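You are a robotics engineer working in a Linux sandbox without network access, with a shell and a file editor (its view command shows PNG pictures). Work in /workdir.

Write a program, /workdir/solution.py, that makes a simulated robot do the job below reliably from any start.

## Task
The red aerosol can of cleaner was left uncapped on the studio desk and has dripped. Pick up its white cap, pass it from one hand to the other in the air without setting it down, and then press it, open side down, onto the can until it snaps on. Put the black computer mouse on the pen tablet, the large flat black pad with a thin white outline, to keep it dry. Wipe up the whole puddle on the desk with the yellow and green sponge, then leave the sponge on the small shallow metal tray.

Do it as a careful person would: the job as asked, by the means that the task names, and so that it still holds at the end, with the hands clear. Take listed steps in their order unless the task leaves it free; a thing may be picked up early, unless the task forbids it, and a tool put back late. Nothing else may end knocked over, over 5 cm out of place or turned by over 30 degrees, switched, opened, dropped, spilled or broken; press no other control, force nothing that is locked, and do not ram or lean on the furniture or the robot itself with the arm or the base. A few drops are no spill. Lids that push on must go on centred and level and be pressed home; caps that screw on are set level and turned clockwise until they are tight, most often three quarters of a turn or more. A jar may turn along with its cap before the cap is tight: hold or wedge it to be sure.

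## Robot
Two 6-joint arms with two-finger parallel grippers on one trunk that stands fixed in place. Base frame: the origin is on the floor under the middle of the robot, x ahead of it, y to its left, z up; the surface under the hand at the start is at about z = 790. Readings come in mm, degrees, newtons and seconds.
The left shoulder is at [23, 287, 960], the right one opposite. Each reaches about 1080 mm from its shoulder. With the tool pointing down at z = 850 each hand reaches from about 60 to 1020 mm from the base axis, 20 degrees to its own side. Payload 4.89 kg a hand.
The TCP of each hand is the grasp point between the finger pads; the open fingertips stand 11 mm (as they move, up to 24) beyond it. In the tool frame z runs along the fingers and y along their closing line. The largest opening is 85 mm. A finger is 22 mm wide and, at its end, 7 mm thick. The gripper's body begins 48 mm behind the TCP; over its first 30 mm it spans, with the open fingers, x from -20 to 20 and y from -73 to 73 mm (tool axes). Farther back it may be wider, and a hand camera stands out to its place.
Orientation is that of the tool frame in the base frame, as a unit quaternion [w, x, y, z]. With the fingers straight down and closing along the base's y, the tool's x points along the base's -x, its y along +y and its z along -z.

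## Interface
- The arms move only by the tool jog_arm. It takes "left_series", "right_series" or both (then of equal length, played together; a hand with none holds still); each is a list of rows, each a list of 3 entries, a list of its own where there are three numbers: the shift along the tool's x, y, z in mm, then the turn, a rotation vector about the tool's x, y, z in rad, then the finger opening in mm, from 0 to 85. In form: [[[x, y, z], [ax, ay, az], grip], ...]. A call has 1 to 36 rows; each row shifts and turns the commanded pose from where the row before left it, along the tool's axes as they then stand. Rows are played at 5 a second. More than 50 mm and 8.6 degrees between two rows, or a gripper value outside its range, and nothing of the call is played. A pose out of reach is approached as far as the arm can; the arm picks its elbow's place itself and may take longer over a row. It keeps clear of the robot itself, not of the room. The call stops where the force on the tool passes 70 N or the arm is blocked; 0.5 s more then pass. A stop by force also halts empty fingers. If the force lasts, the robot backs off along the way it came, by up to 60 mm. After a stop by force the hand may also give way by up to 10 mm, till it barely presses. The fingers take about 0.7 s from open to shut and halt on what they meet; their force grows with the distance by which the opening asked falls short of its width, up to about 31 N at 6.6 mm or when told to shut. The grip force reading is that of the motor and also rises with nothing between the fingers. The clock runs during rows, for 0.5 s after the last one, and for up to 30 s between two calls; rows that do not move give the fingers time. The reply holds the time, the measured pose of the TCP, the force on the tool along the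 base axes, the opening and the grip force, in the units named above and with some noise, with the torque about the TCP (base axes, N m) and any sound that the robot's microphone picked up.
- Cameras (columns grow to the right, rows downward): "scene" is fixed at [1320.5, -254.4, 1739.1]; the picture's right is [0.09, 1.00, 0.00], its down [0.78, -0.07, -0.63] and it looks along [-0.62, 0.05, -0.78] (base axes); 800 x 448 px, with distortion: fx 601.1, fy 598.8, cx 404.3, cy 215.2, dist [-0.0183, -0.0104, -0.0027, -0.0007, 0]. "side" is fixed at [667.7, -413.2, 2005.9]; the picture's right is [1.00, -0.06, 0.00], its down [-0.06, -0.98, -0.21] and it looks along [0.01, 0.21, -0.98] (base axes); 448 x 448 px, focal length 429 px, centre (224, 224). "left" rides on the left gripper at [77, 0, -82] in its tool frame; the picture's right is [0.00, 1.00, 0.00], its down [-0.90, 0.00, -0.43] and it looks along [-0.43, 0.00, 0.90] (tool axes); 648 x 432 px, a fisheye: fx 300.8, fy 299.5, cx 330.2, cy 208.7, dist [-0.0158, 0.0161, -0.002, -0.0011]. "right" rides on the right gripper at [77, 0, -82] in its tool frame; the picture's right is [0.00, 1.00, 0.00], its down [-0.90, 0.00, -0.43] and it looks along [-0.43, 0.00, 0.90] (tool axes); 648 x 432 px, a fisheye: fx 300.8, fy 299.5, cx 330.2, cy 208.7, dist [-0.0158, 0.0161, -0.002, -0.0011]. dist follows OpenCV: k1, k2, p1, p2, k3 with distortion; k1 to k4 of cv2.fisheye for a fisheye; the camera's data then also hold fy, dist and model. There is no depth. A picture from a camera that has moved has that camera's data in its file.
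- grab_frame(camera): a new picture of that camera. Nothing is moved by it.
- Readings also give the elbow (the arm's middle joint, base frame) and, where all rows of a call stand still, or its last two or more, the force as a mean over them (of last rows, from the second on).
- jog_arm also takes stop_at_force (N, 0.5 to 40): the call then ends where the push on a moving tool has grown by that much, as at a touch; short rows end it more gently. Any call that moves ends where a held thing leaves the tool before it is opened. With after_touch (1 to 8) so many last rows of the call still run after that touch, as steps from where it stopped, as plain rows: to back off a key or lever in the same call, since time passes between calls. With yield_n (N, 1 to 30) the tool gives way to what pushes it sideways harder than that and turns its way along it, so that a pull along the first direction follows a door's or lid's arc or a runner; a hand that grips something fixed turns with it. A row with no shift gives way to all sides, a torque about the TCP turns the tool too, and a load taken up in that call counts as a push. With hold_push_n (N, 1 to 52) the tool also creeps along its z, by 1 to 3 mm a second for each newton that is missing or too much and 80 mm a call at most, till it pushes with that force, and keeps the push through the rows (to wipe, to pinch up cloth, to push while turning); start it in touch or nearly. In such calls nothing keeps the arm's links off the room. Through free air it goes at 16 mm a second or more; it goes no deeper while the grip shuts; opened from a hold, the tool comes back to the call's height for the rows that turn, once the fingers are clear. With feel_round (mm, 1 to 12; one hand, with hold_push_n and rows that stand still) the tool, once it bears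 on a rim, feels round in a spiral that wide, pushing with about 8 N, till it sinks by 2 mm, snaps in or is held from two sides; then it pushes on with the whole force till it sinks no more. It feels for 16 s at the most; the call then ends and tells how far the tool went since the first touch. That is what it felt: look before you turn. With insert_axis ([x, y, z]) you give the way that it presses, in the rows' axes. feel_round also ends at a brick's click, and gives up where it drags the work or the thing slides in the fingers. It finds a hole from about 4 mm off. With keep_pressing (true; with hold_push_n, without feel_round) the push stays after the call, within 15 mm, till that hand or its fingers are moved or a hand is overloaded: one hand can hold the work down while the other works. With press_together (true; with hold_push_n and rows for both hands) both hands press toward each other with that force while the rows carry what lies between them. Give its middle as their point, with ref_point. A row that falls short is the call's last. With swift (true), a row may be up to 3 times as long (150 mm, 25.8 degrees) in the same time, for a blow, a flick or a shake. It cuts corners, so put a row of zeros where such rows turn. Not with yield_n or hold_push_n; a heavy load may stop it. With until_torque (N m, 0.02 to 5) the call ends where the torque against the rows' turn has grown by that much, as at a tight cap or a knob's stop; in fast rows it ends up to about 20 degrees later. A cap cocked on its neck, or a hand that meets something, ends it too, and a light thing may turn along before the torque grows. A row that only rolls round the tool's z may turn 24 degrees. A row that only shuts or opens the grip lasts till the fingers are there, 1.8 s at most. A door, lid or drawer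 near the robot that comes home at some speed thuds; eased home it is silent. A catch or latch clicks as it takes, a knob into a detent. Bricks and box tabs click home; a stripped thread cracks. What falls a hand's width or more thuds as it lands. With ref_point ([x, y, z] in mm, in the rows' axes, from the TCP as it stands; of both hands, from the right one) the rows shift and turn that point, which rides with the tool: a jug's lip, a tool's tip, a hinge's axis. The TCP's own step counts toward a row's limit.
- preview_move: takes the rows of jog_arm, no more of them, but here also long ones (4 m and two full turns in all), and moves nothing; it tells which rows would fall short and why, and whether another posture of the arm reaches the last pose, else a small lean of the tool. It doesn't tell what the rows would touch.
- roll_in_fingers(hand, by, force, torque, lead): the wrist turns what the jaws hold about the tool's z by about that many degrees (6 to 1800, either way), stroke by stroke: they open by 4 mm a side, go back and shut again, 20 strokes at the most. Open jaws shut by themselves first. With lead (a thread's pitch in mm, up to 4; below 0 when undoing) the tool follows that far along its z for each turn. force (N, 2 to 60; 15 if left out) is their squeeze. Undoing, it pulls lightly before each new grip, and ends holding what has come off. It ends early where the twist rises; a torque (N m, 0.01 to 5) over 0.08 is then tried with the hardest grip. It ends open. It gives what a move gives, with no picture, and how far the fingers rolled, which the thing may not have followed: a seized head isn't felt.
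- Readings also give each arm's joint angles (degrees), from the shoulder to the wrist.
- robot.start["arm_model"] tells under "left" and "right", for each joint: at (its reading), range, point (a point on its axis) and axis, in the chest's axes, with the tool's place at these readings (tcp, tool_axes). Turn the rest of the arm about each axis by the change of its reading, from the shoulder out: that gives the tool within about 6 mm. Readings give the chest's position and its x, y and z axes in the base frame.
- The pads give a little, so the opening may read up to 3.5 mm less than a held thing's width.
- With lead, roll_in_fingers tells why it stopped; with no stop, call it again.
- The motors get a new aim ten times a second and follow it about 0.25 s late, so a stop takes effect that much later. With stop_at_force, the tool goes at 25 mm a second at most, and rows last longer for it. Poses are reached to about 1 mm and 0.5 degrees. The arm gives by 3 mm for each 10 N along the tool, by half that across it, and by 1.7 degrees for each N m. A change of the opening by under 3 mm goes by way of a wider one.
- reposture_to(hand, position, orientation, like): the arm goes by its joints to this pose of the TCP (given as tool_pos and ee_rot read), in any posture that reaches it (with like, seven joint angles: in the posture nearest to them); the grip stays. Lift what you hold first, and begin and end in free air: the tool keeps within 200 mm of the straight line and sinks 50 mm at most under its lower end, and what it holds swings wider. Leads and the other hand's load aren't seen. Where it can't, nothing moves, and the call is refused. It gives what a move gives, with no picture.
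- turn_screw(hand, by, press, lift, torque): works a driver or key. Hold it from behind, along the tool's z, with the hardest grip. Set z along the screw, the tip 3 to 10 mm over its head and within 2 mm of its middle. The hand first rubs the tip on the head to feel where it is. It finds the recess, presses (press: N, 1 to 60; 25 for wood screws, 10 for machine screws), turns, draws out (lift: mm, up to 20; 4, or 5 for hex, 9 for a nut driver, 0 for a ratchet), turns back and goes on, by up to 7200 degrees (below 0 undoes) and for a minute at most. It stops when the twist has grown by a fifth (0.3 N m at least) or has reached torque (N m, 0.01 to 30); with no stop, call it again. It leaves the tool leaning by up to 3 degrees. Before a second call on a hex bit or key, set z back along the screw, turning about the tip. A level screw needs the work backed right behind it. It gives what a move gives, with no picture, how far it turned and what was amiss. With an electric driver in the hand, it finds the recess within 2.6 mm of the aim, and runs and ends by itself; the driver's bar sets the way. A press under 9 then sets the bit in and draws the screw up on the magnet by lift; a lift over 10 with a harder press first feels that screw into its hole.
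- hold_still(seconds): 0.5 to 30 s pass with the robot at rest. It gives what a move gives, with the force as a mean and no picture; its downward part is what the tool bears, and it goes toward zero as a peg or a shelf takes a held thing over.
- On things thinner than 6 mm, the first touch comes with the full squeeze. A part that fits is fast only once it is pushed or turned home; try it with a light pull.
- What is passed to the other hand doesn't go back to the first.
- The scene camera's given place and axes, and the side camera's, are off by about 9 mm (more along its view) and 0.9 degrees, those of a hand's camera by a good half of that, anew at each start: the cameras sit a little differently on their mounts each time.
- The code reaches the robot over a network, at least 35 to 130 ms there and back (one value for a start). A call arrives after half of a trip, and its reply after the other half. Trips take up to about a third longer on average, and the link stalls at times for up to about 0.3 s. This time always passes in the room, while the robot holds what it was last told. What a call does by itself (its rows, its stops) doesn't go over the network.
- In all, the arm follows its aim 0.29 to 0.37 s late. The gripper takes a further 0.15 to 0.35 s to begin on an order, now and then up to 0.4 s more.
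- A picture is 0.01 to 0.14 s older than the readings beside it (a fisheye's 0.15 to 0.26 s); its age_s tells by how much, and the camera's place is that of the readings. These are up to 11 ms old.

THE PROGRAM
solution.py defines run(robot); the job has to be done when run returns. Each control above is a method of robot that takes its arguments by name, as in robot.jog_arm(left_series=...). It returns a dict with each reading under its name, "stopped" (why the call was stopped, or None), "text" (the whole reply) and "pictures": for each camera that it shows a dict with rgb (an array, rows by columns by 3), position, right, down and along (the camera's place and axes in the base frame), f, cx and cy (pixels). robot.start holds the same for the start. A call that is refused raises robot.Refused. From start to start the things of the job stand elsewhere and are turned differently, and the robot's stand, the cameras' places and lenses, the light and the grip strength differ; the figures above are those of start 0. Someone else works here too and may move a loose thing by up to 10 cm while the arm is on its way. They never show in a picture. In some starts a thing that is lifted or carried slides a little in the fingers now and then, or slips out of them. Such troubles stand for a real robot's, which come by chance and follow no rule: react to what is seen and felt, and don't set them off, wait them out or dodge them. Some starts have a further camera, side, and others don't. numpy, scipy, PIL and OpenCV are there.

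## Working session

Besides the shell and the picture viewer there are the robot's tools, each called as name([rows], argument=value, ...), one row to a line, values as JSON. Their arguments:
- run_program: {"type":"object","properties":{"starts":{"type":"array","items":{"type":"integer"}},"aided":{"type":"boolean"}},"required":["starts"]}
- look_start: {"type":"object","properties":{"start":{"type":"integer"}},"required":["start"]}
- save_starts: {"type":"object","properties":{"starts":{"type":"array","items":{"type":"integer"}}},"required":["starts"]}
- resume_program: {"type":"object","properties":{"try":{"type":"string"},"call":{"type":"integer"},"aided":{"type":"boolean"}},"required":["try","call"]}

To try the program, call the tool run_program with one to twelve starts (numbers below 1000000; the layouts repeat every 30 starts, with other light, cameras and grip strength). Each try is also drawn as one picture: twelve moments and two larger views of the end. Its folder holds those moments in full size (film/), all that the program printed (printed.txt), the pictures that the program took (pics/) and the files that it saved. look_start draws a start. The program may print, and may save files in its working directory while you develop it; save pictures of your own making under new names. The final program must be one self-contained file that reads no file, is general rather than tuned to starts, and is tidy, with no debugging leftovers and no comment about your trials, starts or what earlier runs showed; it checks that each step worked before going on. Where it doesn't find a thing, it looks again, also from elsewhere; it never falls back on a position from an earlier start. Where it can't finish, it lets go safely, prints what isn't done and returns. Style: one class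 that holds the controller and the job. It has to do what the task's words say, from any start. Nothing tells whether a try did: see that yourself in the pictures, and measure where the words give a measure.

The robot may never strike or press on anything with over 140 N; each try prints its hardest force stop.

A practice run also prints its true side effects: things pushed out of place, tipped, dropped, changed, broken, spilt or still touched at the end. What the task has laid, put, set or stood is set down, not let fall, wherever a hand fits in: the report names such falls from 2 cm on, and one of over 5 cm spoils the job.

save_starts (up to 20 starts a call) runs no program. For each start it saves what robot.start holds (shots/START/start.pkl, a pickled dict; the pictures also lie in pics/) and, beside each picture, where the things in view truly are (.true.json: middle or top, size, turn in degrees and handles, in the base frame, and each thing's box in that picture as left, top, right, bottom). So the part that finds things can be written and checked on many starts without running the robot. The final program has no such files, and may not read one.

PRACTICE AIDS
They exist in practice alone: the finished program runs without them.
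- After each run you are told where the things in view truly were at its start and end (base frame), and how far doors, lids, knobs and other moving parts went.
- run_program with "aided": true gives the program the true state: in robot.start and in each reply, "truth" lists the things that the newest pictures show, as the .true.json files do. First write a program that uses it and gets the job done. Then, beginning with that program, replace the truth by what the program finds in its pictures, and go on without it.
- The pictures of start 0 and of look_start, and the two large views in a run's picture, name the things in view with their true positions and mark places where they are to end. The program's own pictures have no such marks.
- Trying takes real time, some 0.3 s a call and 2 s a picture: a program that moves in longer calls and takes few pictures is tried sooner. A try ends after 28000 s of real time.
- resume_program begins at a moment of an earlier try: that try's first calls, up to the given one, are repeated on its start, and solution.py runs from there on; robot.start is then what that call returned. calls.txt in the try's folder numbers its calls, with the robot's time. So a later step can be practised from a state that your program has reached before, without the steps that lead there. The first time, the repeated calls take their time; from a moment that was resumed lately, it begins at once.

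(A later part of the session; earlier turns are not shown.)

```bash
cd /workdir; cat dev/p_find.py
```

```text
    # Finding things

    @staticmethod
    def outline(name):
        """Points and normals, as complex numbers, of the edges by which a flat thing is known; and their height."""
        if name == 'mouse':
            turn = np.linspace(0, 2 * np.pi, 96, endpoint=False)
            normals = 37 * np.cos(turn) + 59j * np.sin(turn)
            return 59 * np.cos(turn) + 37j * np.sin(turn), normals / abs(normals), 10
        rectangles, height = {'tray': (((47, 35), (42, 30)), 14), 'tablet': (((190, 77), (186, 73)), 8)}[name]
        points, normals = [], []
        for a, b in rectangles:
            for normal, out, along in ((1, a, b), (1j, b, a), (-1, a, b), (-1j, b, a)):
                side = normal * (out + 1j * np.linspace(4 - along, along - 4, int(along / 1.5)))
                points.append(side)
                normals.append(np.full(len(side), normal))
        return np.concatenate(points), np.concatenate(normals), height

    @staticmethod
    def edges(image, step):
        """Thin edges as complex numbers: the angle is twice their normal's, the size tells how clear they are."""
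        dx, dy = np.gradient(cv2.GaussianBlur(image, (0, 0), 1.2 / step), step, axis=(0, 1))
        slope = dx + 1j * dy
        size = np.sqrt(np.mean(dx * dx + dy * dy, 2)) + 1e-6
        around = cv2.GaussianBlur(size, (0, 0), 3 / step)
        return np.mean(slope ** 2, 2) / size ** 2 * np.clip(2 * (size - around) / (around + 0.004), 0, 1)

    def edge_field(self, views, grid, step):
        """The edges that the views show on a level grid, and where anything is seen."""
        total, weights = 0, 0
        for view in views:
            top, weight = self.top_view(view, 'log', grid, 65)
            total, weights = total + weight * self.edges(top, step), weights + weight
        return total / np.maximum(weights, 0.3), np.minimum(weights / 0.3, 1)

    def match_outline(self, name, views, area, count=4):
        """The best places (score, x, y, yaw) for a thing's outline within an area."""
        points, normals, height = self.outline(name)
        size, step = abs(points).max(), 1.5
        grid = self.grid(np.add(area, np.array([-1, 1, -1, 1]) * (size + 6)), DESK + height, step)
        field, seen = self.edge_field(views, grid, step)
        coarse = ndimage.gaussian_filter(field, 1.2)[::2, ::2].astype(np.complex64)
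        shape = [fft.next_fast_len(n) for n in coarse.shape]
        spectrum = fft.fft2(coarse, shape)
        yaws = np.arange(0, np.pi, 7 / size)
        scores = []
        for turn in np.exp(1j * yaws):
            kernel = np.zeros(shape, np.complex64)
            cells = np.round(points * turn / (2 * step))
            np.add.at(kernel, (cells.real.astype(int), cells.imag.astype(int)), (normals * turn) ** 2)
            scores.append(fft.ifft2(spectrum * fft.fft2(kernel).conj()).real[:coarse.shape[0], :coarse.shape[1]])
        best, which = np.max(scores, 0), np.argmax(scores, 0)
        x, y = grid[::2, ::2, 0], grid[::2, ::2, 1]
        best[(x < area[0]) | (x > area[1]) | (y < area[2]) | (y > area[3])] = -np.inf

        def sample(layer, place):
            turn = np.exp(1j * place[2] / size)
            cells = (points * turn + complex(*(place[:2] - grid[0, 0, :2]))) / step
            return ndimage.map_coordinates(layer, [cells.real, cells.imag], order=1), normals * turn

        def misfit(place):
            edges, turned = sample(field, place)
            return -np.mean((edges * turned.conj() ** 2).real)

        found = []
        for _ in range(count):
            cell = np.unravel_index(best.argmax(), best.shape)
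            start = np.array([x[cell], y[cell], yaws[which[cell]] * size])
            best[np.hypot(x - start[0], y - start[1]) < 25] = -np.inf
            fit = optimize.minimize(misfit, start, method='Nelder-Mead', options=dict(
                initial_simplex=start + 2 * np.eye(4, 3), xatol=0.1, fatol=1e-3))
            score = -fit.fun / max(sample(seen, fit.x)[0].mean(), 0.7)
            found.append(np.array([score, *fit.x[:2], np.degrees(fit.x[2] / size)]))
        return sorted(found, key=lambda place: -place[0])

    def facing(self, view, points, step=0.75, margin=25):
        """The part of a view around some points, redrawn as a camera that faces them would show it."""
        position = self.eye(view)[0]
        middle = points.mean(0)
        along = (middle - position) / np.linalg.norm(middle - position)
        first = np.cross(view['axes'][0], along)
        first /= np.linalg.norm(first)
        basis = np.array([first, np.cross(along, first), along])
        distance = np.linalg.norm(middle - position)

        def flat(p):
            local = (p - position) @ basis.T
            return local[:, :2] * distance / np.maximum(local[:, 2:], 1)

        low, high = flat(points).min(0) - margin, flat(points).max(0) + margin
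        if along @ view['axes'][2] < 0.45 or (high - low).max() > 500:
            return None
        pixels = self.project(view, middle + self.grid((low[0], high[0], low[1], high[1]), 0, step) @ basis)
        pixels = pixels.astype(np.float32)
        image = cv2.remap(view['log'], pixels, None, cv2.INTER_CUBIC, borderMode=cv2.BORDER_REPLICATE)
        clear = cv2.remap(view['clear'], pixels, None, cv2.INTER_NEAREST)
        field = self.edges(image, step) * clear
        return dict(cells=lambda p: ((flat(p) - low) / step).astype(np.float32), clear=clear, image=image - view['desk'],
                    fields=[ndimage.gaussian_filter(field, blur / step) for blur in (2.5, 0.6)])

    def fit_solid(self, name, views, place, free):
        """Fits a thing's silhouette to the views; gives how well it fits, its place and the colours inside."""
        points, place = self.solid(name), np.array(place, float)
        parts = [part for part in (self.facing(view, self.placed(points, place)) for view in views) if part]
        samples = np.linspace(0, 1, 90, endpoint=False)

        def score(values, level):
            place[free] = values
            body, total, seen = self.placed(points, place), 0, 0
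            for part in parts:
                hull = cv2.convexHull(part['cells'](body))[:, 0] @ (1, 1j)
                sides = np.roll(hull, -1) - hull
                length = np.r_[0, np.cumsum(abs(sides))]
                side = np.searchsorted(length, samples * length[-1], 'right') - 1
                along = sides[side] / abs(sides[side])
                cells = hull[side] + along * (samples * length[-1] - length[side])
                edges = ndimage.map_coordinates(part['fields'][level], [cells.real, cells.imag], order=1)
                total -= np.mean((edges * along.conj() ** 2).real)
                seen += ndimage.map_coordinates(part['clear'], [cells.real, cells.imag], order=1).mean()
            return total / max(seen, 0.6)

        for level, spread in enumerate((5, 1.5)):
            start = place[free].copy()
            fit = optimize.minimize(lambda values: -score(values, level), start, method='Nelder-Mead', options=dict(
                initial_simplex=start + spread * np.eye(len(free) + 1, len(free)), xatol=0.1, fatol=1e-3))
            quality = score(fit.x, level)
        colours = [np.zeros((0, 3))]
        for part in parts:
            inside = np.zeros(part['clear'].shape, np.uint8)
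            hull = cv2.convexHull(part['cells'](self.placed(points, place)))
            cv2.fillConvexPoly(inside, hull[:, 0, ::-1].astype(np.int32), 1)
            colours.append(part['image'][inside * part['clear'] > 0])
        return quality, place, np.concatenate(colours)

    @staticmethod
    def colour(name, log):
        """Where colours, taken as logarithms relative to the desk's, are of this kind."""
        red, green, blue = np.moveaxis(log, -1, 0)
        return {'white': lambda: np.minimum(green, np.minimum(red, blue)) > 0.55,
                'red': lambda: (red - green > 0.5) & (red - blue > 0.45),
                'green': lambda: (green - red > 0.18) & (green - blue > 0.1) & (green > 0.2),
                'yellow': lambda: (green - blue > 0.35) & (red - green < 0.35) & (green > 0.2)}[name]()

    def share(self, views, colours, grid):
        """The share of the views that show one of these colours at each point of a grid."""
        for view in views:
            view['paint'] = np.any([self.colour(c, view['tint']) for c in colours], 0).astype(np.float32)
        return self.blend(views, 'paint', grid, 72)[0]

    def colour_peaks(self, views, area, colours, heights, radius, count=5):
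        """Places (x, y, yaw) where the views agree on a compact upright thing of these colours."""
        step = 3.0
        grids = [self.grid(np.add(area, (-75, 75, -75, 75)), DESK + height, step) for height in heights]
        agree = np.mean([self.share(views, colours, grid) for grid in grids], 0) ** 4
        offsets = step * (np.arange(-25, 26)[:, None] + 1j * np.arange(-25, 26))
        inner, ring = abs(offsets) < radius - 4, abs(abs(offsets) - radius - 18) < 9
        score = cv2.filter2D(agree, -1, inner / inner.sum() - 1.5 * ring / ring.sum())[25:-25, 25:-25]
        grid, peaks = grids[0][25:-25, 25:-25, :2], []
        while len(peaks) < count and score.max() > 0.1:
            i, j = np.unravel_index(score.argmax(), score.shape)
            mass = agree[i:i + 51, j:j + 51] * (abs(offsets) < radius + 15)
            middle = np.average(offsets, weights=mass)
            yaw = np.angle(np.sum(mass * (offsets - middle) ** 2), deg=True) / 2
            peaks.append((*grid[i, j] + (middle.real, middle.imag), yaw))
            score[np.linalg.norm(grid - grid[i, j], axis=2) < 40] = 0
        return peaks

    def looks_like(self, name, colours):
        """Whether the colours inside a fitted silhouette suit the thing."""
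        if len(colours) < 200:
            return False
        white, red, green, yellow = (self.colour(c, colours) for c in ('white', 'red', 'green', 'yellow'))
        return {'cap': white.mean() > 0.6 and red.mean() < 0.15,
                'can': red.mean() > 0.04 and (red | white).mean() > 0.5,
                'sponge': (green | yellow).mean() > 0.6,
                'mouse': white.mean() < 0.6 and green.mean() < 0.2 and colours[:, 1].std() > 0.1}[name]

    def find(self, name, views, area=WORKSPACE):
        """A thing's place within an area (x from, x to, y from, y to), or None."""
        if name in ('tray', 'tablet'):
            fits = [(q, np.array([x, y, DESK, yaw, 0, 0])) for q, x, y, yaw in self.match_outline(name, views, area)]
        else:
            if name == 'mouse':
                starts = [found[1:] for found in self.match_outline(name, views, area)]
            elif name == 'sponge':
                starts = self.colour_peaks(views, area, ('green', 'yellow'), (30,), 45)
            elif name == 'cap':
                starts = self.colour_peaks(views, area, ('white',), (12, 26, 40), 28)
            else:
                starts = self.colour_peaks(views, area, ('white', 'red'), (10, 60, 110, 150), 28, 8)
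            if name in self.place:
                starts.append(self.place[name][[0, 1, 3]])
            fits = []
            for x, y, yaw in starts:
                free = [0, 1] if name in ('cap', 'can') else [0, 1, 3]
                quality, place, colours = self.fit_solid(name, views, (x, y, self.support((x, y)), yaw, 0, 0), free)
                if self.looks_like(name, colours):
                    fits.append((quality, place))
        quality, place = max(fits, key=lambda fit: fit[0], default=(0, None))
        self.fits = fits
        return place if quality > {'cap': 0.45, 'can': 0.25, 'mouse': 0.25, 'sponge': 0.2, 'tray': 0.4, 'tablet': 0.4}[name] else None

    def find_puddle(self, views):
        """The wet points (x, y): a dark patch that is bluer than the desk all round it."""
        step = 3.0
        grid = self.grid(WORKSPACE, DESK, step)
        tint, seen = self.blend(views, 'tint', grid, 45)
        tint = cv2.GaussianBlur(tint, (0, 0), 0.8)
        blue = np.clip(128 + 200 * (tint[..., 2] - tint[..., 0]), 0, 255).astype(np.uint8)
        excess = (blue.astype(float) - cv2.medianBlur(blue, 71)) / 200
        dark = seen & (abs(tint[..., 1]) < 0.45)
        labels, count = ndimage.label(ndimage.binary_opening(dark & (excess > 0.13), iterations=2))
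        best, wet = 0, np.zeros((0, 2))
        for label in range(1, count + 1):
            patch = labels == label
            if not 1200 < patch.sum() * step ** 2 < 30000:
                continue
            ring = ndimage.binary_dilation(patch, iterations=7) & ~ndimage.binary_dilation(patch, iterations=3)
            contrast = np.median(excess[patch]) - np.percentile(excess[ring], 75)
            merit = contrast * np.sqrt(patch.sum()) * (np.mean(dark[ring] & (abs(excess[ring]) < 0.1)) - 0.4)
            if contrast > 0.1 and merit > best:
                best, wet = merit, grid[patch][:, :2]
        return wet

    def find_residue(self, views):
        """The points in and round the puddle that are still wet, and whether all of the puddle's place was seen."""
        step = 2.0
        low, high = self.puddle.min(0) - 50, self.puddle.max(0) + 50
        grid = self.grid((low[0], high[0], low[1], high[1]), DESK, step)
        tint, seen = self.blend(views, 'tint', grid, 50)
        tint = cv2.GaussianBlur(tint, (0, 0), 0.8)
        distance = spatial.cKDTree(self.puddle).query(grid[..., :2])[0]
        dark = seen & (abs(tint[..., 1] - np.median(tint[seen & (distance < 30), 1])) < 0.4)
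        blue = tint[..., 2] - tint[..., 0]
        excess = blue - np.median(blue[dark & (distance > 8) & (distance < 30)])
        self.excess = excess * dark
        wet = ndimage.binary_opening(dark & (distance < 30) & (excess > 0.12), np.ones((2, 2)))
        return grid[wet][:, :2], seen[distance < 6].mean() > 0.98

    def find_keys(self, views):
        """The front corner (x, y) of the keyboard whose white keys stand behind the things."""
        grid = self.grid(WORKSPACE, DESK + 66, 2.0)
        white = ndimage.binary_opening(self.share(views, ('white',), grid) > 0.7, np.ones((8, 8)))
        white &= grid[..., 0] > self.place['can'][0]
        labels, count = ndimage.label(ndimage.binary_closing(white, np.ones((1, 9))))
        if count:
            keys = labels == 1 + np.argmax(np.bincount(labels.ravel())[1:])
            columns = keys.any(0)
            if columns.sum() > 75:
                return np.array([np.percentile(grid[keys.argmax(0), 0, 0][columns], 30), grid[0, columns, 1].min()])
        return None
```

```bash
cd /workdir; cat dev/p_plan.py
```

```text
    # Planning

    def arm(self, hand, poses):
        """Balls (x, y, z, radius) that cover the hand's body, wrist and forearm, and how much reach is to spare."""
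        side, axes = SIDE[hand], self.axes(poses)
        shoulder, up = np.array([60, 420 * side, 960]), np.array([0, 0, 1])
        wrist = poses[..., :3] - 242 * axes[..., 2]
        radius = np.maximum(np.linalg.norm((wrist - shoulder)[..., :2], axis=-1), 135)
        azimuth = np.radians(self.bearing(hand, wrist)) + side * np.arcsin(134 / radius)
        ahead = np.stack([np.cos(azimuth), np.sin(azimuth), 0 * azimuth], -1)
        across = np.cross(up, ahead)
        link = np.cross(axes[..., 2], across)
        bend = np.linalg.norm(link, axis=-1)
        link /= np.maximum(bend, 1e-6)[..., None]
        joint = wrist - 100 * link
        end = joint + 127 * side * across
        out, high = np.sum((end - shoulder) * ahead, -1), end[..., 2] - shoulder[2]
        span = np.hypot(out, high)
        rise = np.arctan2(high, out) + np.arccos(np.clip((425 ** 2 + span ** 2 - 392 ** 2) / (850 * span), -1, 1))
        elbow = shoulder + 425 * (np.cos(rise)[..., None] * ahead + np.sin(rise)[..., None] * up)
        forearm = np.degrees(np.arctan2(np.sum((end - elbow) * ahead, -1), (end - elbow)[..., 2])) % 360
        fold = forearm + np.degrees(np.arctan2(link[..., 2], np.sum(link * ahead, -1)))
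        spare = np.min([2 * (805 - span), 2 * (out - 200), 5 * (270 - fold), 200 * (bend - 0.55),
                        3 * (155 - abs(poses[..., 3] - np.degrees(azimuth)))], 0)
        body = np.array([(0, 0, -100, 42), (0, 0, -140, 42), (0, 0, -190, 45), (0, 0, -242, 50), (-38, 0, -88, 22),
                         (-38, 0, -105, 22), (48, 0, -102, 24), (77, 0, -97, 22)], float)
        centres = [poses[..., :3] + axes @ ball[:3] for ball in body] + [joint + 50 * link, joint - 15 * link]
        centres += [(joint + end) / 2] + [end + part * (elbow - end) for part in np.linspace(-0.03, 1, 9)]
        radii = np.r_[body[:, 3], np.full(len(centres) - len(body), 52)]
        centres = np.stack(centres, -2)
        return np.concatenate([centres, np.broadcast_to(radii[:, None], (*centres.shape[:-1], 1))], -1), spare

    def obstacles(self, skip):
        """What stands on the desk, as rounded boxes (x, y, yaw, half length, half width, corner radius, top)."""
        boxes = []
        for name, (x, y, z, yaw, _, _) in self.place.items():
            if name not in skip:
                length, width, height = SIZE[name]
                corner = width / 2 if name in ('cap', 'can', 'mouse') else 0
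                boxes.append((x, y, yaw, length / 2, width / 2, corner, z + height + 21 * (name == 'can' and self.capped)))
        if self.keys is not None:
            x, y = self.keys
            boxes += [(x + 298, y + 560, 0, 300, 600, 0, DESK + 68), (x + 335, y, 0, 300, 1500, 0, DESK + 80),
                      (x + 530, y, 0, 300, 1500, 0, DESK + 600)]
        return boxes

    def room(self, hand, poses, opening=None, skip=(), alone=False, lowest=-15):
        """How far the arm, the fingers and what they hold stay from everything else; below 0 out of reach too."""
        poses = np.asarray(poses, float)
        balls, spare = self.arm(hand, poses)
        points = np.concatenate(self.finger_parts(self.state[hand + '_opening'] if opening is None else opening))
        if self.load[hand]:
            points = np.concatenate([points, self.load[hand]['points'][::3]])
        points = poses[..., None, :3] + points @ np.swapaxes(self.axes(poses), -1, -2)
        cloud = np.concatenate([balls, np.concatenate([points, 0 * points[..., :1]], -1)], -2)
        low = cloud[..., 2] - cloud[..., 3]
        gaps = np.full(low.shape, 2 * COMFORT)
        for x, y, yaw, length, width, corner, top in self.obstacles(skip):
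            near = low < top + 2 * COMFORT
            p = cloud[near]
            local = (p[:, 0] - x + 1j * (p[:, 1] - y)) * np.exp(-1j * np.radians(yaw))
            u, v = abs(local.real) - length + corner, abs(local.imag) - width + corner
            aside = np.hypot(np.maximum(u, 0), np.maximum(v, 0)) + np.minimum(np.maximum(u, v), 0) - corner
            above = p[:, 2] - top
            gap = np.hypot(np.maximum(aside, 0), np.maximum(above, 0)) + np.minimum(np.maximum(aside, above), 0)
            gaps[near] = np.minimum(gaps[near], gap - p[:, 3])
        limits = [gaps.min(-1), spare, low[..., :balls.shape[-2]].min(-1) - DESK, 10 * (low.min(-1) - DESK - lowest)]
        if not alone:
            other = self.pose(self.other(hand))
            theirs = np.r_[self.arm(self.other(hand), other)[0], [(*self.backed(other, 40)[:3], 65)]]
            mine = cloud[..., np.r_[:balls.shape[-2], balls.shape[-2]:cloud.shape[-2]:9], None, :]
            apart = np.linalg.norm(mine[..., :3] - theirs[:, :3], axis=-1) - mine[..., 3] - theirs[:, 3]
            limits.append(apart.min((-1, -2)))
        return np.min(limits, 0)

    @staticmethod
    def other(hand):
        return 'left' if hand == 'right' else 'right'

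    def route(self, hand, goal):
        """A smooth path to a pose that keeps its distance, and keeps a load low, over the desk and dry."""
        start = self.pose(hand)
        u = np.linspace(0, 1, 33)[:, None]
        line = start + u * (goal - start)
        bends = np.hstack([4 * u * (1 - u) ** 3, 6 * u ** 2 * (1 - u) ** 2, 4 * u ** 3 * (1 - u)])
        loaded = self.load[hand] and self.load[hand]['name'] != 'cap'
        wet = spatial.cKDTree(self.wet) if loaded and len(self.wet) and self.load[hand]['name'] == 'mouse' else None
        room = self.room(hand, line, lowest=15)
        if room.min() >= min(COMFORT, room[0], room[-1]) - 1 and not (wet and wet.query(line[:, :2])[0].min() < 45):
            return line

        def cost(paths):
            gaps = self.room(hand, paths, lowest=15)
            steps = np.linalg.norm(np.diff(paths[..., :4], axis=-2), axis=-1)
            price = 1 + 12 * np.clip(1 - gaps / COMFORT, 0, 3) ** 2 + 100 * (gaps < LEAST_ROOM)
            if loaded:
                price += np.maximum(paths[..., 2] - self.load[hand]['height'] - DESK - 30, 0) / 30
                price += np.maximum(self.front - paths[..., 0], 0) / 10
            if wet:
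                price += 2 * (wet.query(paths[..., :2])[0] < 45)
            return np.sum((price[:, 1:] + price[:, :-1]) * (steps + 5), 1)

        best = np.zeros((1, 3, 6))
        for spread in (170, 120, 80, 50, 30, 15):
            noise = self.random.normal(size=(90, 3, 6)) + self.random.normal(size=(90, 1, 6))
            trials = np.concatenate([best, best[self.random.integers(len(best), size=90)]
                                     + spread * noise * (0.7, 0.7, 0.7, 0.2, 0, 0)])
            best = trials[np.argsort(cost(line + bends @ trials))[:5]]
        path = line + bends @ best[0]
        if self.room(hand, path, lowest=10).min() < min(0, room[0], room[-1]) - 2:
            raise RuntimeError(f'the {hand} hand has no clear way')
        return path

    def pick_best(self, poses, rooms, faults, what):
        """Of poses with enough room, the one with the greatest merit."""
        merit = self.merit(rooms, faults)
        if not np.isfinite(merit.max()):
            raise RuntimeError(f'there is no room {what}')
        return poses.reshape(-1, 6)[merit.argmax()]

    def view_pose(self, hand, point, distance, aside=0):
        """A pose from which the hand's camera looks down on a point, past what the hand holds."""
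        now = self.pose(hand)
        aim = np.array([-0.02, 0, 1] if self.load[hand] else [-0.3, 0, 0.95])
        turns = self.bearing(hand, np.asarray(point)) + np.arange(-90, 91, 15)
        yaw, pitch, more = np.array(list(itertools.product(turns, (-20, -10, 0, 15, 30), (0, 50, 100)))).T
        poses = np.stack([0 * yaw, 0 * yaw, 0 * yaw, yaw, pitch, 0 * yaw], -1)
        sight = self.axes(poses) @ aim
        poses[:, :3] = np.r_[point[:2], DESK] - sight * (distance + more[:, None]) - self.axes(poses) @ CAMERA
        faults = 0.4 * np.degrees(np.arccos(np.clip(-sight[:, 2], -1, 1))) + more / 10
        faults += abs(self.wrap(yaw - now[3] - aside)) / 20
        if 'can' in self.place:
            rays = np.r_[point[:2], DESK] - sight[:, None] * np.arange(20, 240, 20)[:, None]
            faults += np.maximum(90 - np.linalg.norm(rays[..., :2] - self.place['can'][:2], axis=-1).min(1), 0) / 4
        return self.pick_best(poses, self.room(hand, poses), faults, 'to look from')

    def grasps(self, name, place, styles):
        """The poses that grip a thing at a place in these styles (turn from the thing's yaw, pitch)."""
        turn, pitch = np.moveaxis(np.asarray(styles, float), -1, 0)
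        poses = np.stack(np.broadcast_arrays(*place[:3], place[3] + turn, pitch, 0), -1)
        if name == 'cap':
            poses[..., 2] += 47
        else:
            pads = np.concatenate(self.finger_parts(SIZE[name][1])[:2])
            poses[..., 2] += (2 if name == 'mouse' else 15) - (self.axes(poses) @ pads.T)[..., 2, :].min(-1)
        return poses

    def grasp_room(self, hand, name, poses, skip=()):
        """The least room at grasps, on the way down to them and above them."""
        stages = np.stack([poses, self.backed(poses, 45), self.backed(poses, 100)])
        return self.room(hand, stages, OPEN[name], (name, *skip), alone=True).min(0)

    def goals(self, target):
        """Places for a thing on the tablet, on the tray or at the puddle, each with a fault."""
        if target == 'puddle':
            return [(np.r_[self.puddle.mean(0), DESK, yaw], abs(yaw) / 15) for yaw in range(-90, 91, 30)]
        x, y, _, yaw = self.place[target][:4]
        top = DESK + SIZE[target][2]
        if target == 'tray':
            return [(np.array([x, y, top, yaw + turn]), 0) for turn in (-180, 0, 180)]
        return [(np.r_[self.placed([along, across, 0], self.place[target])[:2], top, turn], abs(along) / 10 + abs(across) / 4)
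                for along in (-100, -50, 0, 50, 100) for across in (-15, 0, 15) for turn in range(-150, 151, 30)]

    def relays(self, hand, name):
        """Dry free places on the desk where the other hand can take a thing over, each with a fault."""
        places = [np.array([x + dx, y + dy, DESK, yaw]) for x, y in self.spare for dx in (-20, 10, 40)
                  for dy in (-30, 0, 30) for yaw in range(-150, 151, 30)]
        places = [p for p in places if self.clearance(name, p) > 20]
        if not places:
            return []
        poses = np.array([self.grasps(name, p, [(turn, 0) for turn in (-180, 0, 180)]) for p in places])
        rooms = self.grasp_room(self.other(hand), name, poses).max(1)
        return [(p, 20 + COMFORT - min(room, COMFORT)) for p, room in zip(places, rooms) if room > 10]

    def clearance(self, name, place):
        """How far a thing put at a place stays from the puddle and from all other things."""
        points = self.placed(self.solid(name)[:36] * (1, 1, 0), np.r_[place[:4], 0, 0])[:, :2]
        gaps = [np.max(abs(self.within(other, points)) - np.divide(SIZE[other][:2], 2), 1).min()
                for other in self.place if other != name]
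        return min(gaps + [spatial.distance.cdist(points, self.wet).min(initial=100) - 5])

    def put_options(self, hand, name, target, pitches):
        """For each goal and each pitch of the hand, the pose that sets a thing down, its room and its fault."""
        goals = self.goals(target)
        count = len(goals)
        goals += self.relays(hand, name) if target != 'puddle' else []
        poses = np.array([self.grasps(name, place, [(0, pitch) for pitch in pitches]) for place, _ in goals])
        rooms = np.concatenate([self.grasp_room(hand, name, part, skip)
                                for part, skip in ((poses[:count], (target,)), (poses[count:], ())) if len(part)])
        return poses, rooms, np.array([fault for _, fault in goals])[:, None]

    @staticmethod
    def merit(rooms, faults=0):
        """How good poses are, from their room and their faults; minus infinity without enough room."""
        return np.where(rooms >= LEAST_ROOM, COMFORT * np.sqrt(np.clip(rooms / COMFORT, 0, 1)) - faults, -np.inf)

    def choose_grasp(self, name, targets, margin):
        """The hand and the style of grasp with which a thing is best picked up and brought to its targets."""
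        pitches = np.array([0, -10, 10, -20, 20])
        styles = np.array([[(turn, pitch) for pitch in pitches] for turn in (-360, -180, 0, 180, 360)])
        poses = self.grasps(name, self.place[name], styles)
        options = []
        for hand in SIDE:
            merit = self.merit(self.grasp_room(hand, name, poses) - margin,
                               abs(pitches) / 3 + abs(poses[..., 3] - self.bearing(hand, poses)) / 40)
            for target in targets:
                merit += self.merit(*self.put_options(hand, name, target, pitches)[1:]).max(0)
            options.append((merit.max(), hand, styles.reshape(-1, 2)[merit.argmax()]))
        merit, hand, style = max(options, key=lambda option: option[0])
        return (hand, style) if np.isfinite(merit) else (None, None)

    def choose_drag(self, name):
        """The hand and the two poses between which fingertips on its top draw a thing into the open."""
        place, options = self.place[name], []
        turns = range(-180, 181, 30) if name == 'cap' else (-360, -180, 0, 180, 360)
        for direction, distance in itertools.product(np.exp(1j * np.radians(range(0, 360, 30))), (25, 45, 70)):
            shift = distance * np.array([direction.real, direction.imag, 0, 0, 0, 0])
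            gap = min(self.clearance(name, place + part * shift) for part in (0.5, 1))
            if gap < min(self.clearance(name, place), 12) or place[0] + shift[0] < min(self.front + 20, place[0]):
                continue
            grasps = self.grasps(name, place + shift, [(turn, 0) for turn in turns])
            after = max(self.grasp_room(hand, name, grasps).max() for hand in SIDE)
            options.append((self.merit(after - 10, distance / 10), shift))
        merit, shift = max(options, key=lambda option: option[0], default=(-np.inf, np.zeros(6)))
        starts = np.array([(*place[:2], place[2] + SIZE[name][2] + 23, yaw, 0, 0) for yaw in range(-150, 151, 15)])
        stages = [self.raised(starts + part * shift, height) for part in (0, 1) for height in (-5, 60)]
        for hand in sorted(SIDE, key=lambda hand: -SIDE[hand] * place[1]):
            rooms = self.room(hand, stages, 20, (name,), alone=True).min(0)
            if np.isfinite(merit) and rooms.max() > LEAST_ROOM:
                start = self.pick_best(starts, rooms, abs(starts[:, 3]) / 30, f'to draw the {name} out')
                return hand, start, start + shift
        return None, None, None

    def strokes(self, hand, last_yaw):
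        """Overlapping lanes over the wet points, the outer ones first, that bend round what stands near."""
        pose, load, step = self.pose(hand), self.load[hand], 6.0
        best, chosen = -np.inf, None
        for yaw, lean in itertools.product(np.arange(-150, 151, 15), (0, -12, 12)):
            turn = np.exp(1j * np.radians(yaw))
            wet = (self.wet @ (1, 1j)) / turn
            across = np.arange(wet.real.min() - 42, wet.real.max() + 42, step)
            along = np.arange(wet.imag.min() - 46, wet.imag.max() + 58, 2 * step)
            cells = (across + 1j * along[:, None]) * turn
            poses = np.stack(np.broadcast_arrays(cells.real, cells.imag, DESK + load['height'] - 4, yaw,
                                                 load['pitch'] + lean, 0), -1)
            rooms = self.room(hand, poses, alone=True, lowest=-30)
            labels, count = ndimage.label((rooms > 8) & (cells.real > self.front - 12))
            free = labels == 1 + np.argmax(np.bincount(labels.ravel(), minlength=2)[1:])
            rows = np.flatnonzero(free.any(1))
            if len(rows) < 3:
                continue
            half = max(np.ptp(wet.real) / 2 - 18, 0)
            lanes, passes = [], 0
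            for lane in (wet.real.min() + wet.real.max()) / 2 + np.linspace(-half, half, int(half / 14) + 2):
                columns = np.argmin(abs(across - lane) + 1e3 * ~free[rows], 1)
                offset = abs(wet.real - np.interp(wet.imag, along[rows], across[columns]))
                passes += np.clip((46 - offset) / 16, 0, 1) * (wet.imag > along[rows[0]]) * (wet.imag < along[rows[-1]])
                lanes.append((poses[rows, columns], np.minimum(rooms[rows, columns], COMFORT).mean()))
            lanes = sorted([lanes[0], lanes[-1]], key=lambda lane: lane[1]) + lanes[1:-1]
            merit = 300 * np.mean(np.minimum(passes, 1)) + 10 * np.mean(np.minimum(passes, 2))
            merit += np.mean([room for _, room in lanes]) / 4
            merit -= abs(yaw - pose[3]) / 60 + abs(self.wrap(yaw, 180)) / 30 + abs(lean) / 8
            if last_yaw is not None:
                merit += min(abs(self.wrap(yaw - last_yaw, 180)), 45) / 8
            lanes = [lane[::1 - 2 * (number % 2)] for number, (lane, _) in enumerate(lanes)]
            path = np.concatenate(lanes)
            if merit > best and self.room(hand, np.linspace(path[:-1], path[1:], 6), alone=True, lowest=-30).min() > 4:
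                best, chosen = merit, lanes
        if chosen is None:
            raise RuntimeError('there is no room to wipe')
        return chosen
```

```bash
cd /workdir; cat dev/p_move.py
```

```text
    # Moving

    def jog(self, hand, rows, **options):
        """Plays rows; gives why they were stopped, or None. Raises if the hand has lost its load."""
        for first in range(0, len(rows), 36):
            self.state = self.robot.jog_arm(**{hand + '_series': rows[first:first + 36]}, **options)
            self.heard += str(self.state.get('heard') or '')
            stopped = self.state['stopped']
            if self.load[hand]:
                name = self.load[hand]['name']
                empty = self.state[hand + '_gripper_force'] < 2 or self.state[hand + '_opening'] < 0.7 * HELD[name][0]
                if empty or 'left the tool' in (stopped or ''):
                    self.load[hand] = None
                    self.place[name] = np.r_[self.pose(hand)[:2], DESK, self.pose(hand)[3], 0, 0]
                    raise RuntimeError(f'the {name} slipped out of the {hand} hand')
            if stopped:
                return stopped
        return None

    def follow(self, hand, path, speed=None, **options):
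        """Moves along a path of poses with a soft start and end, at most at speed mm a row."""
        speed = speed or (28 if self.load[hand] else 45)
        path = np.vstack([self.pose(hand), path])
        steps = np.diff(path, axis=0)
        effort = np.maximum(np.linalg.norm(steps[:, :3], axis=1) / speed, abs(steps[:, 3:]).sum(1) / 8)
        total = np.r_[0, np.cumsum(effort + 1e-6)]
        u = np.linspace(0, 1, int(1.5 * total[-1]) + 2)
        u = u if options else u * u * (3 - 2 * u)
        poses = np.stack([np.interp(u * total[-1], total, column) for column in path.T], 1)
        axes = self.axes(poses)
        rows = [[(a.T @ shift).tolist(), Rotation.from_matrix(a.T @ b).as_rotvec().tolist(), self.grip[hand]]
                for a, b, shift in zip(axes, axes[1:], np.diff(poses[:, :3], axis=0))]
        return self.jog(hand, rows + [[[0, 0, 0], [0, 0, 0], self.grip[hand]]], **options)

    def move(self, hand, path, speed=None):
        """Moves through free air and checks that the hand got there."""
        goal = np.reshape(path, (-1, 6))[-1]
        stopped = self.follow(hand, path, speed)
        miss = self.pose(hand) - goal
        if not stopped and (np.linalg.norm(miss[:3]) > 2.5 or abs(miss[3:]).max() > 1.5):
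            stopped = self.follow(hand, goal, speed) if np.linalg.norm(miss[:3]) < 30 else None
            miss = self.pose(hand) - goal
        if stopped or np.linalg.norm(miss[:3]) > 8 or abs(miss[3:]).max() > 5:
            raise RuntimeError(f'the {hand} hand did not get to {np.round(goal)}: {stopped or "it fell short"}')

    def travel(self, hand, goal):
        self.move(hand, self.route(hand, np.asarray(goal, float))[1:])

    def feel(self, hand, goal, force, speed=6):
        """Moves gently toward a pose; gives whether the hand met something on the way."""
        return self.follow(hand, goal, speed, stop_at_force=force) is not None

    def fingers(self, hand, opening):
        self.grip[hand] = float(opening)
        self.jog(hand, [[[0, 0, 0], [0, 0, 0], self.grip[hand]]] * 3)

    def close_on(self, hand, name, place):
        """Shuts the fingers on a thing at a place and checks that they hold it."""
        self.fingers(hand, SHUT[name])
        opening = self.state[hand + '_opening']
        if not HELD[name][0] < opening < HELD[name][1] or self.state[hand + '_gripper_force'] < 3:
            self.fingers(hand, OPEN[name])
            raise RuntimeError(f'the {hand} hand missed the {name}: it closed to {opening} mm')
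        pose = self.pose(hand)
        self.load[hand] = dict(name=name, height=pose[2] - place[2])
        self.remember_load(hand, place)
        self.place.pop(name, None)
        self.laid.discard(name)

    def remember_load(self, hand, place):
        """Notes how the thing at this place sits in the hand: its surface, foot and upward axis in the tool frame."""
        pose, load = self.pose(hand), self.load[hand]
        points, (foot, top) = ((self.placed(p, place) - pose[:3]) @ self.axes(pose)
                               for p in (self.solid(load['name']), [(0, 0, 0), (0, 0, 1)]))
        load.update(points=points, foot=foot, axis=top - foot)

    def release(self, hand):
        name = self.load[hand]['name']
        self.load[hand] = None
        for opening in (46, 56, 66, 80) if name == 'sponge' else (85,):
            self.fingers(hand, opening)

    def park(self, hand):
        if np.linalg.norm(self.pose(hand)[:3] - PARK[hand][:3]) > 20:
            self.travel(hand, PARK[hand])

    def holder(self, name):
        return next((hand for hand in SIDE if self.load[hand] and self.load[hand]['name'] == name), None)
```

```bash
cd /workdir; cat dev/p_job.py
```

```text
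    # Looking for things

    def survey(self):
        """Looks over the desk with both hands, calibrates their cameras and finds everything."""
        views = [self.make_view(hand, self.state['pictures'][hand]) for hand in SIDE]
        for hand in SURVEY:
            for pose in SURVEY[hand]:
                self.move(hand, pose)
                views.append(self.look(hand))
        self.calibrate(views)
        self.note(views)
        if len(self.place) < len(SIZE) or self.puddle is None or self.keys is None:
            self.note(views + [view for hand in SIDE for view in self.sweep(hand, 1)])

    def note(self, views):
        """Finds in the views whatever is not known yet."""
        for name in ('tablet', 'tray', 'can', 'cap', 'mouse', 'sponge'):
            place = None if name in self.place else self.find(name, views)
            if place is not None:
                self.place[name] = place
                self.say(f'the {name} is at {place[:2].round()}')
        if self.keys is None and 'can' in self.place:
            self.keys = self.find_keys(views)
        if self.puddle is None:
            self.wet = self.find_puddle(views)
            if len(self.wet):
                self.puddle, self.front = self.wet, self.wet[:, 0].min()

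    def sweep(self, hand, variant):
        """Pictures of a hand's half of the desk; each variant takes them from elsewhere."""
        self.park(self.other(hand))
        views = []
        for pose in SURVEY[hand]:
            pose = np.add(pose, ((0, 0, 0, 0, 0, 0), (40, -70 * SIDE[hand], 0, -0.5 * pose[3], 15, 0))[variant])
            if self.room(hand, pose) > 10:
                self.travel(hand, pose)
                views.append(self.look(hand))
        return views

    def view_of(self, hand, point, distance=280, aside=0):
        self.travel(hand, self.view_pose(hand, point, distance, aside))
        return self.look(hand)

    def update(self, name, views):
        """Looks for a thing round its last place; gives whether the views show it."""
        x, y = self.place[name][:2]
        place = self.find(name, views, (x - 135, x + 135, y - 135, y + 135))
        if place is None:
            return False
        if name in ('mouse', 'sponge', 'tray', 'tablet'):
            place[3] = self.place[name][3] + self.wrap(place[3] - self.place[name][3], 180)
        if np.linalg.norm(place[:2] - (x, y)) > 15:
            self.say(f'the {name} is now at {place[:2].round()}')
        self.place[name] = place
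        return True

    def locate(self, name, hand=None):
        """Finds a thing anew: from above its last place, from the side, then all over the desk."""
        if name in self.place:
            hand = hand or ('left' if self.place[name][1] > 0 else 'right')
            self.park(self.other(hand))
            views = []
            for distance, aside in ((330 if name in ('can', 'tablet') else 260, 0), (340, 70)):
                views.append(self.view_of(hand, self.place[name], distance, aside))
                if self.update(name, views):
                    return
        for variant in (0, 1):
            views = [view for hand in SIDE if not self.load[hand] for view in self.sweep(hand, variant)]
            place = self.find(name, views) if views else None
            if place is not None:
                self.place[name] = place
                return
        raise RuntimeError(f'the {name} is nowhere to be seen')

    # Picking up and setting down

    def drag(self, name):
        """Draws a thing that cannot be gripped where it lies into the open."""
        self.locate(name)
        hand, start, end = self.choose_drag(name)
        if not hand:
            return
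        self.park(self.other(hand))
        self.grip[hand] = 20.0 if name == 'sponge' else 8.0
        self.travel(hand, self.raised(start, 50))
        if not self.feel(hand, self.raised(start, -9), 2, 3):
            raise RuntimeError(f'the fingertips did not meet the {name}')
        end[2] = self.pose(hand)[2]
        self.say(f'  drag {self.pose(hand)} {end} {self.state[hand + "_force"]}')
        self.follow(hand, end, 5)
        self.place[name][:2] = self.pose(hand)[:2]
        self.move(hand, self.raised(end, 50), 15)
        self.say(f'the {name} is drawn into the open')

    def approach(self, hand, name, style):
        """Brings the open fingers down round a thing, looking on the way; gives whether it stayed in place."""
        self.park(self.other(hand))
        self.grip[hand] = 85.0
        expected = self.place[name].copy()
        self.travel(hand, self.backed(self.grasps(name, expected, style), 100))
        for stage, tolerance in ((45, 12), (0, 6)):
            if not self.update(name, [self.look(hand)]):
                self.move(hand, self.backed(self.grasps(name, expected, style), 100))
                self.locate(name, hand)
                return False
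            grasp = self.grasps(name, self.place[name], style)
            if np.linalg.norm(self.place[name][:2] - expected[:2]) > tolerance or self.grasp_room(hand, name, grasp) < 1:
                self.move(hand, self.backed(self.grasps(name, expected, style), 100))
                return False
            expected = self.place[name].copy()
            self.grip[hand] = float(OPEN[name])
            if stage:
                self.move(hand, self.backed(grasp, stage), 20)
            elif self.feel(hand, grasp, 4):
                raise RuntimeError(f'the {hand} hand met something on its way down to the {name}')
        self.find(name, [self.look(hand)], (expected[0] - 100, expected[0] + 100, expected[1] - 100, expected[1] + 100))
        return True

    def pick(self, name, targets=()):
        """Picks a thing up with the hand that suits its targets; gives that hand."""
        if name not in self.place:
            self.locate(name)
        for margin in (9 if name == 'sponge' else 1, 1, 1, 0, 0):
            hand, style = self.choose_cap_grasp() if name == 'cap' else self.choose_grasp(name, targets, margin)
            if not hand:
                self.drag(name)
            elif self.approach(hand, name, style):
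                grasp = self.pose(hand)
                self.close_on(hand, name, self.place[name])
                self.load[hand]['pitch'] = style[1]
                self.move(hand, self.raised(grasp, 25 if name == 'mouse' else 45), 12)
                return hand
        raise RuntimeError(f'the {name} is not where it can be gripped')

    def put(self, hand, target):
        """Sets a hand's load down on a target, or else on a free place for the other hand."""
        name = self.load[hand]['name']
        poses, rooms, faults = self.put_options(hand, name, target, [self.load[hand]['pitch']])
        faults = faults + abs(poses[..., 3] - self.pose(hand)[3]) / 30
        pose = self.pick_best(poses, rooms, faults, f'to set the {name} down')
        level = self.support(pose[:2])
        pose[2] = level + self.load[hand]['height']
        self.travel(hand, self.raised(pose, 22 if name == 'mouse' else 40))
        if not self.feel(hand, self.raised(pose, -12 if name == 'mouse' else -25), 2, 3):
            raise RuntimeError(f'the {name} did not touch down')
        pose = self.pose(hand)
        self.release(hand)
        self.place[name] = np.r_[pose[:2], level, pose[3], 0, 0]
        self.laid.add(name)
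        self.say(f'the {name} is set down at {pose[:2].round()}')
        self.withdraw(hand, name, pose)

    def withdraw(self, hand, name, pose):
        """Lifts the open hand off a thing and looks where that lies."""
        for _ in range(4):
            self.move(hand, [self.backed(pose, 40), self.backed(pose, 100)], 15)
            view = self.look(hand)
            if name != 'sponge' or not self.sponge_in_hand(hand, view):
                break
            self.say('the sponge clings to a finger')
            self.laid.discard(name)
            self.move(hand, self.raised(pose, 8), 15)
            self.jog(hand, [[[0, shift, 0], [0, 0, 0], 85] for shift in (8, -16, 16, -16, 8)])
        if not self.update(name, [view]):
            self.locate(name, hand)

    def sponge_in_hand(self, hand, view):
        """Whether a view shows the sponge between the fingers."""
        pose = self.pose(hand)
        points = self.grid((-20, 0, -12, 13), 8, 2).reshape(-1, 3) @ self.axes(pose).T + pose[:3]
        column, row = self.project(view, points).astype(int).T
        tint = view['tint'][row, column]
        self.say(f"  in hand {np.mean(self.colour('green', tint) | self.colour('yellow', tint)):.2f}")
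        return np.mean(self.colour('green', tint) | self.colour('yellow', tint)) > 0.3

    def rests_on(self, name, target):
        """Whether a thing lies well within the tablet or squarely on the tray."""
        if name not in self.place or target not in self.place:
            return False
        place = self.place[name]
        if target == 'tray':
            return (np.all(abs(self.within(target, place)) < (14, 11))
                    and abs(self.wrap(place[3] - self.place[target][3], 180)) < 20)
        return np.all(abs(self.within(target, self.placed(self.solid(name), place))) < (205, 92))

    def check_on(self, name, target):
        """Looks from two sides whether a thing lies on its target, which it may hide."""
        hand = 'left' if self.place[name][1] > -100 else 'right'
        self.park(self.other(hand))
        views = [self.view_of(hand, self.place[name], 300, aside) for aside in (0, 80)]
        if not self.update(name, views):
            self.locate(name)
            return False
        if target == 'tablet':
            if not self.update(target, views):
                self.locate(target)
            return self.rests_on(name, target)
        _, place, _ = self.fit_solid(name, views, self.place[name], [0, 1, 2, 3])
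        self.say(f'  check {place}')
        if place[2] > DESK + 7 and self.rests_on(name, target):
            return True
        self.update(target, views)
        return False

    def bring(self, name, target):
        """Brings a thing onto a target, by way of the desk and the other hand if one cannot reach both."""
        for _ in range(5):
            hand = self.holder(name)
            if name in self.laid and self.rests_on(name, target) and self.check_on(name, target):
                return
            if target not in self.place:
                self.locate(target)
            hand = hand or self.pick(name, [target])
            rooms = self.put_options(hand, name, target, [self.load[hand]['pitch']])[1]
            if target == 'tray' and rooms[:len(self.goals(target))].max() > 10:
                if not self.update(target, [self.view_of(hand, self.place[target], 245)]):
                    self.locate(target, hand)
            self.put(hand, target)
        raise RuntimeError(f'the {name} does not lie on the {target}')

    # The cap

    def cap_pose(self, hand, foot, turn=0):
        """The level hand that holds the upright cap from the side with the cap's foot at this point."""
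        yaw = self.bearing(hand, np.asarray(foot)) + turn
        return self.backed(np.r_[foot[:2], foot[2] + 21, yaw, 83, 0], 6)

    def choose_cap_grasp(self):
        """The hand and the style of grasp for the cap; the other hand has to reach the can."""
        styles = np.array(list(itertools.product(range(-180, 181, 10), (0, 10, 20))), float)
        options = []
        for hand in [self.other(self.giver)] if self.passed else [self.giver] if self.giver else SIDE:
            poses = self.grasps('cap', self.place['cap'], styles)
            rooms = self.grasp_room(hand, 'cap', poses)
            rooms = rooms if self.passed else np.minimum(rooms, self.press_turn(self.other(hand))[1])
            merit = np.where(rooms >= LEAST_ROOM, np.minimum(rooms, COMFORT), -np.inf) + 10 * (hand == 'left')
            merit -= 0.5 * styles[:, 1] + abs(poses[:, 3] + 65 * SIDE[hand]) / 15
            options.append((merit.max(), hand, styles[merit.argmax()]))
        merit, hand, style = max(options, key=lambda option: option[0])
        return (hand, style) if np.isfinite(merit) else (None, None)

    def press_turn(self, hand):
        """The best direction from which a hand presses the cap on, and the room that it has there."""
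        foot = self.place['can'][:3] + (0, 0, CAP_SEAT)
        turns = np.arange(-40, 41, 10)
        rooms = self.room(hand, [self.cap_pose(hand, foot, turn) for turn in turns], 57, ('can', 'cap'), alone=True)
        best = np.argmax(np.minimum(rooms, COMFORT) - abs(turns) / 5)
        return turns[best], rooms[best]

    def pass_cap(self, giver):
        """Passes the cap in the air: the giver holds it from above, the other hand takes it from the side."""
        taker, now = self.other(giver), self.pose(giver)
        feet = np.array([(now[0] + dx, now[1] + dy, DESK + dz) for dx in range(-30, 121, 30)
                         for dy in range(-90, 91, 30) for dz in (215, 235, 255)])
        taking = np.array([self.cap_pose(taker, foot) for foot in feet])
        giving = np.c_[feet + (0, 0, 47), taking[:, 3] - 90 * SIDE[giver], np.tile(now[4:], (len(feet), 1))]
        rooms = np.minimum(self.room(giver, [giving, self.backed(giving, 70)], 75, alone=True),
                           self.room(taker, [taking, self.backed(taking, 100)], 85, alone=True)).min(0)
        faults = np.linalg.norm(feet[:, :2] - now[:2] - (20, 0), axis=1) / 10 + (feet[:, 2] - DESK - 215) / 8
        give = self.pick_best(giving, rooms, faults, 'to pass the cap')
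        take = self.cap_pose(taker, give[:3] - (0, 0, 47))
        self.grip[taker] = 85.0
        self.travel(taker, self.backed(take, 130))
        self.travel(giver, give)
        place = np.r_[give[:3] - (0, 0, 47), 0, 0, 0]
        quality, seen, _ = self.fit_solid('cap', [self.look(giver), self.look(taker)], place, [0, 1, 2, 4, 5])
        self.say(f'  hand-over fit {quality:.2f} {(seen - place).round(1)}')
        self.move(taker, self.backed(take, 60))
        if self.feel(taker, take, 6):
            self.move(taker, self.backed(take, 100))
            raise RuntimeError('the second hand met something before the cap')
        self.close_on(taker, 'cap', place)
        self.load[giver], self.passed = None, True
        self.fingers(giver, 72)
        self.move(giver, self.backed(give, 75), 25)
        self.fingers(taker, 0)
        self.say(f'the cap is passed from the {giver} hand to the {taker}')

    def watch_can(self, hand, yaw):
        """Brings a hand to where it sees the can's top across the direction of the other hand."""
        top = self.place['can'][:3] + (0, 0, 190)
        turn, pitch, distance = np.array(list(itertools.product(range(-30, 31, 10), (10, 20, 30), (240, 280)))).T
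        poses = np.stack([0 * turn, 0 * turn, 0 * turn, yaw - 90 * SIDE[hand] + turn, pitch, 0 * turn], -1).astype(float)
        poses[:, :3] = top - (self.axes(poses) @ (-0.36, 0, 0.93)) * distance[:, None] - self.axes(poses) @ CAMERA
        faults = abs(turn) / 5 + abs(pitch - 30) / 3 + distance / 20
        self.grip[hand] = 85.0
        self.travel(hand, self.pick_best(poses, self.room(hand, poses), faults, 'to watch the can from'))

    def cap_in_hand(self, hand, views):
        """Where the cap that a hand holds really is."""
        pose = self.pose(hand)
        foot, axis = (self.axes(pose) @ self.load[hand][key] for key in ('foot', 'axis'))
        place = np.r_[pose[:3] + foot, 0, np.degrees(np.arcsin(-axis[1])), np.degrees(np.arctan2(axis[0], axis[2]))]
        quality, seen, _ = self.fit_solid('cap', views, place, [0, 1, 2, 4, 5])
        self.say(f'  cap in hand {quality:.2f} {(seen - place).round(1)}')
        return seen if quality > 0.3 else place

    def held_over(self, hand, foot, yaw):
        """The pose that holds the cap upright with its foot at a point."""
        axis = self.load[hand]['axis']
        pose = np.array([0, 0, 0, yaw, np.clip(np.degrees(np.arctan2(-axis[0], -axis[2])), -30, 89), 0])
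        pose[:3] = foot - self.axes(pose) @ self.load[hand]['foot']
        return pose

    def press_cap(self, hand):
        """Centres the cap over the can by sight and presses it down; gives whether it holds there."""
        watcher = self.other(hand)
        for _ in range(6):
            can = self.place['can']
            yaw = self.bearing(hand, can) + self.press_turn(hand)[0]
            above = self.held_over(hand, can[:3] + (0, 0, 212), yaw)
            if np.linalg.norm(self.pose(hand)[:2] - above[:2]) > 25:
                self.watch_can(watcher, yaw)
                if not self.update('can', [self.look(watcher)]):
                    self.locate('can', watcher)
                if np.linalg.norm(self.place['can'][:2] - can[:2]) > 25:
                    continue
                self.travel(hand, self.raised(above, 15))
            self.move(hand, above, 12)
            views = [self.look(watcher), self.look(hand)]
            cap = self.cap_in_hand(hand, views)
            self.remember_load(hand, cap)
            if not self.update('can', views[:1]):
                self.locate('can', watcher)
                self.watch_can(watcher, yaw)
            elif np.linalg.norm(cap[:2] - self.place['can'][:2]) < 5 and abs(cap[4:]).max() < 6:
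                break
        else:
            raise RuntimeError('the cap is not centred and level over the can')
        seat = self.held_over(hand, self.place['can'][:3] + (0, 0, CAP_SEAT), yaw)
        self.move(hand, self.raised(seat, 42), 10)
        self.heard = ''
        self.feel(hand, self.raised(seat, 5), 12, 4)
        for force in (20, 8):
            if force < 10 or 'snap' not in self.heard:
                self.feel(hand, np.r_[self.pose(hand)[:2], seat[2] - 14, seat[3:]], force, 1.5)
        self.say(f'  press {self.heard} {self.pose(hand) - seat} {self.state[hand + "_force"]}')
        if 'snap' in self.heard:
            return True
        self.follow(hand, self.raised(seat, 4), 1.5)
        if self.feel(hand, self.raised(seat, 15), 1.5, 1):
            self.feel(hand, self.raised(seat, -5), 6, 1)
            return True
        self.move(hand, above, 12)
        return False

    def cap_seen_on_can(self, hand):
        """Whether the hand's camera shows the cap seated on the can."""
        views = [self.look(hand)]
        self.update('can', views)
        place = self.place['can'] + (0, 0, CAP_SEAT, 0, 0, 0)
        quality, seen, colours = self.fit_solid('cap', views, place, [2, 4, 5])
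        self.say(f'  cap on can {quality:.2f} {(seen - place).round(1)}')
        return quality > 0.3 and self.looks_like('cap', colours) and abs(seen[2] - place[2]) < 6

    def cap_can(self):
        """Picks the cap up, passes it to the other hand and presses it onto the can."""
        if 'can' not in self.place:
            self.locate('can')
        if not self.holder('cap'):
            hand = self.pick('cap')
            self.spare.append(self.pose(hand)[:2])
            self.giver = self.giver or hand
        taker = self.other(self.giver)
        if self.load[self.giver]:
            self.pass_cap(self.giver)
        if not self.press_cap(taker):
            raise RuntimeError('the cap did not snap on')
        self.release(taker)
        self.capped = True
        self.move(taker, self.backed(self.pose(taker), 90), 20)
        if not self.cap_seen_on_can(self.giver):
            self.say('the cap is not seen on the can')

    # The puddle

    def wipe(self):
        """Wipes over the puddle with the sponge until the camera shows no wet spot."""
        if self.puddle is None:
            raise RuntimeError('the puddle is nowhere to be seen')
        targets = ['puddle'] + ['tray'] * ('tray' in self.place)
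        hand = self.holder('sponge') or self.pick('sponge', targets)
        yaw = None
        for _ in range(5):
            lanes = self.strokes(hand, yaw)
            start, yaw = lanes[0][0], lanes[0][0][3]
            self.travel(hand, self.raised(start, 50))
            if not self.feel(hand, self.raised(start, -15), 2.5, 4):
                raise RuntimeError('the sponge did not touch the desk')
            self.say(f'wiping {len(lanes)} lanes at {self.pose(hand).round()}')
            for lane in lanes:
                lane[:, 2] = self.pose(hand)[2]
                if self.follow(hand, lane, 14, hold_push_n=6):
                    raise RuntimeError('the sponge met something')
            self.move(hand, self.raised(self.pose(hand), 50), 15)
            views = []
            for aside in (0, 60):
                views.append(self.view_of(hand, self.puddle.mean(0), 300, aside))
                wet, seen = self.find_residue(views)
                if seen:
                    break
            self.say(f'{4 * len(wet)} mm2 still wet, {seen}')
            self.wet = wet if seen or len(wet) else self.puddle
            if not len(self.wet):
                self.spare.append(self.puddle.mean(0))
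                return
        raise RuntimeError('some of the puddle is left')

    # The job

    def say(self, text):
        print(f'{self.state["time"]:6.1f} s: {text}')

    def back_off(self):
        """Lifts both hands clear after a step went wrong."""
        for hand in SIDE:
            pose = self.pose(hand)
            if pose[2] < DESK + 100:
                self.follow(hand, self.backed(pose, 70), 15)

    def attempt(self, label, step, tries=6):
        for _ in range(tries):
            try:
                step()
                self.say(f'done: {label}')
                return True
            except (RuntimeError, self.robot.Refused) as trouble:
                self.say(str(trouble))
                self.back_off()
        return False

    def run(self):
        self.survey()
        steps = (('cap pressed onto the can', self.cap_can),
                 ('mouse on the tablet', lambda: self.bring('mouse', 'tablet')),
                 ('puddle wiped up', self.wipe),
                 ('sponge on the tray', lambda: self.bring('sponge', 'tray')))
        undone = [label for label, step in steps if not self.attempt(label, step)]
        for hand in SIDE:
            self.park(hand)
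        print('Not done: ' + ', '.join(undone) if undone else 'The job is done.')


def run(robot):
    DeskJob(robot).run()
```

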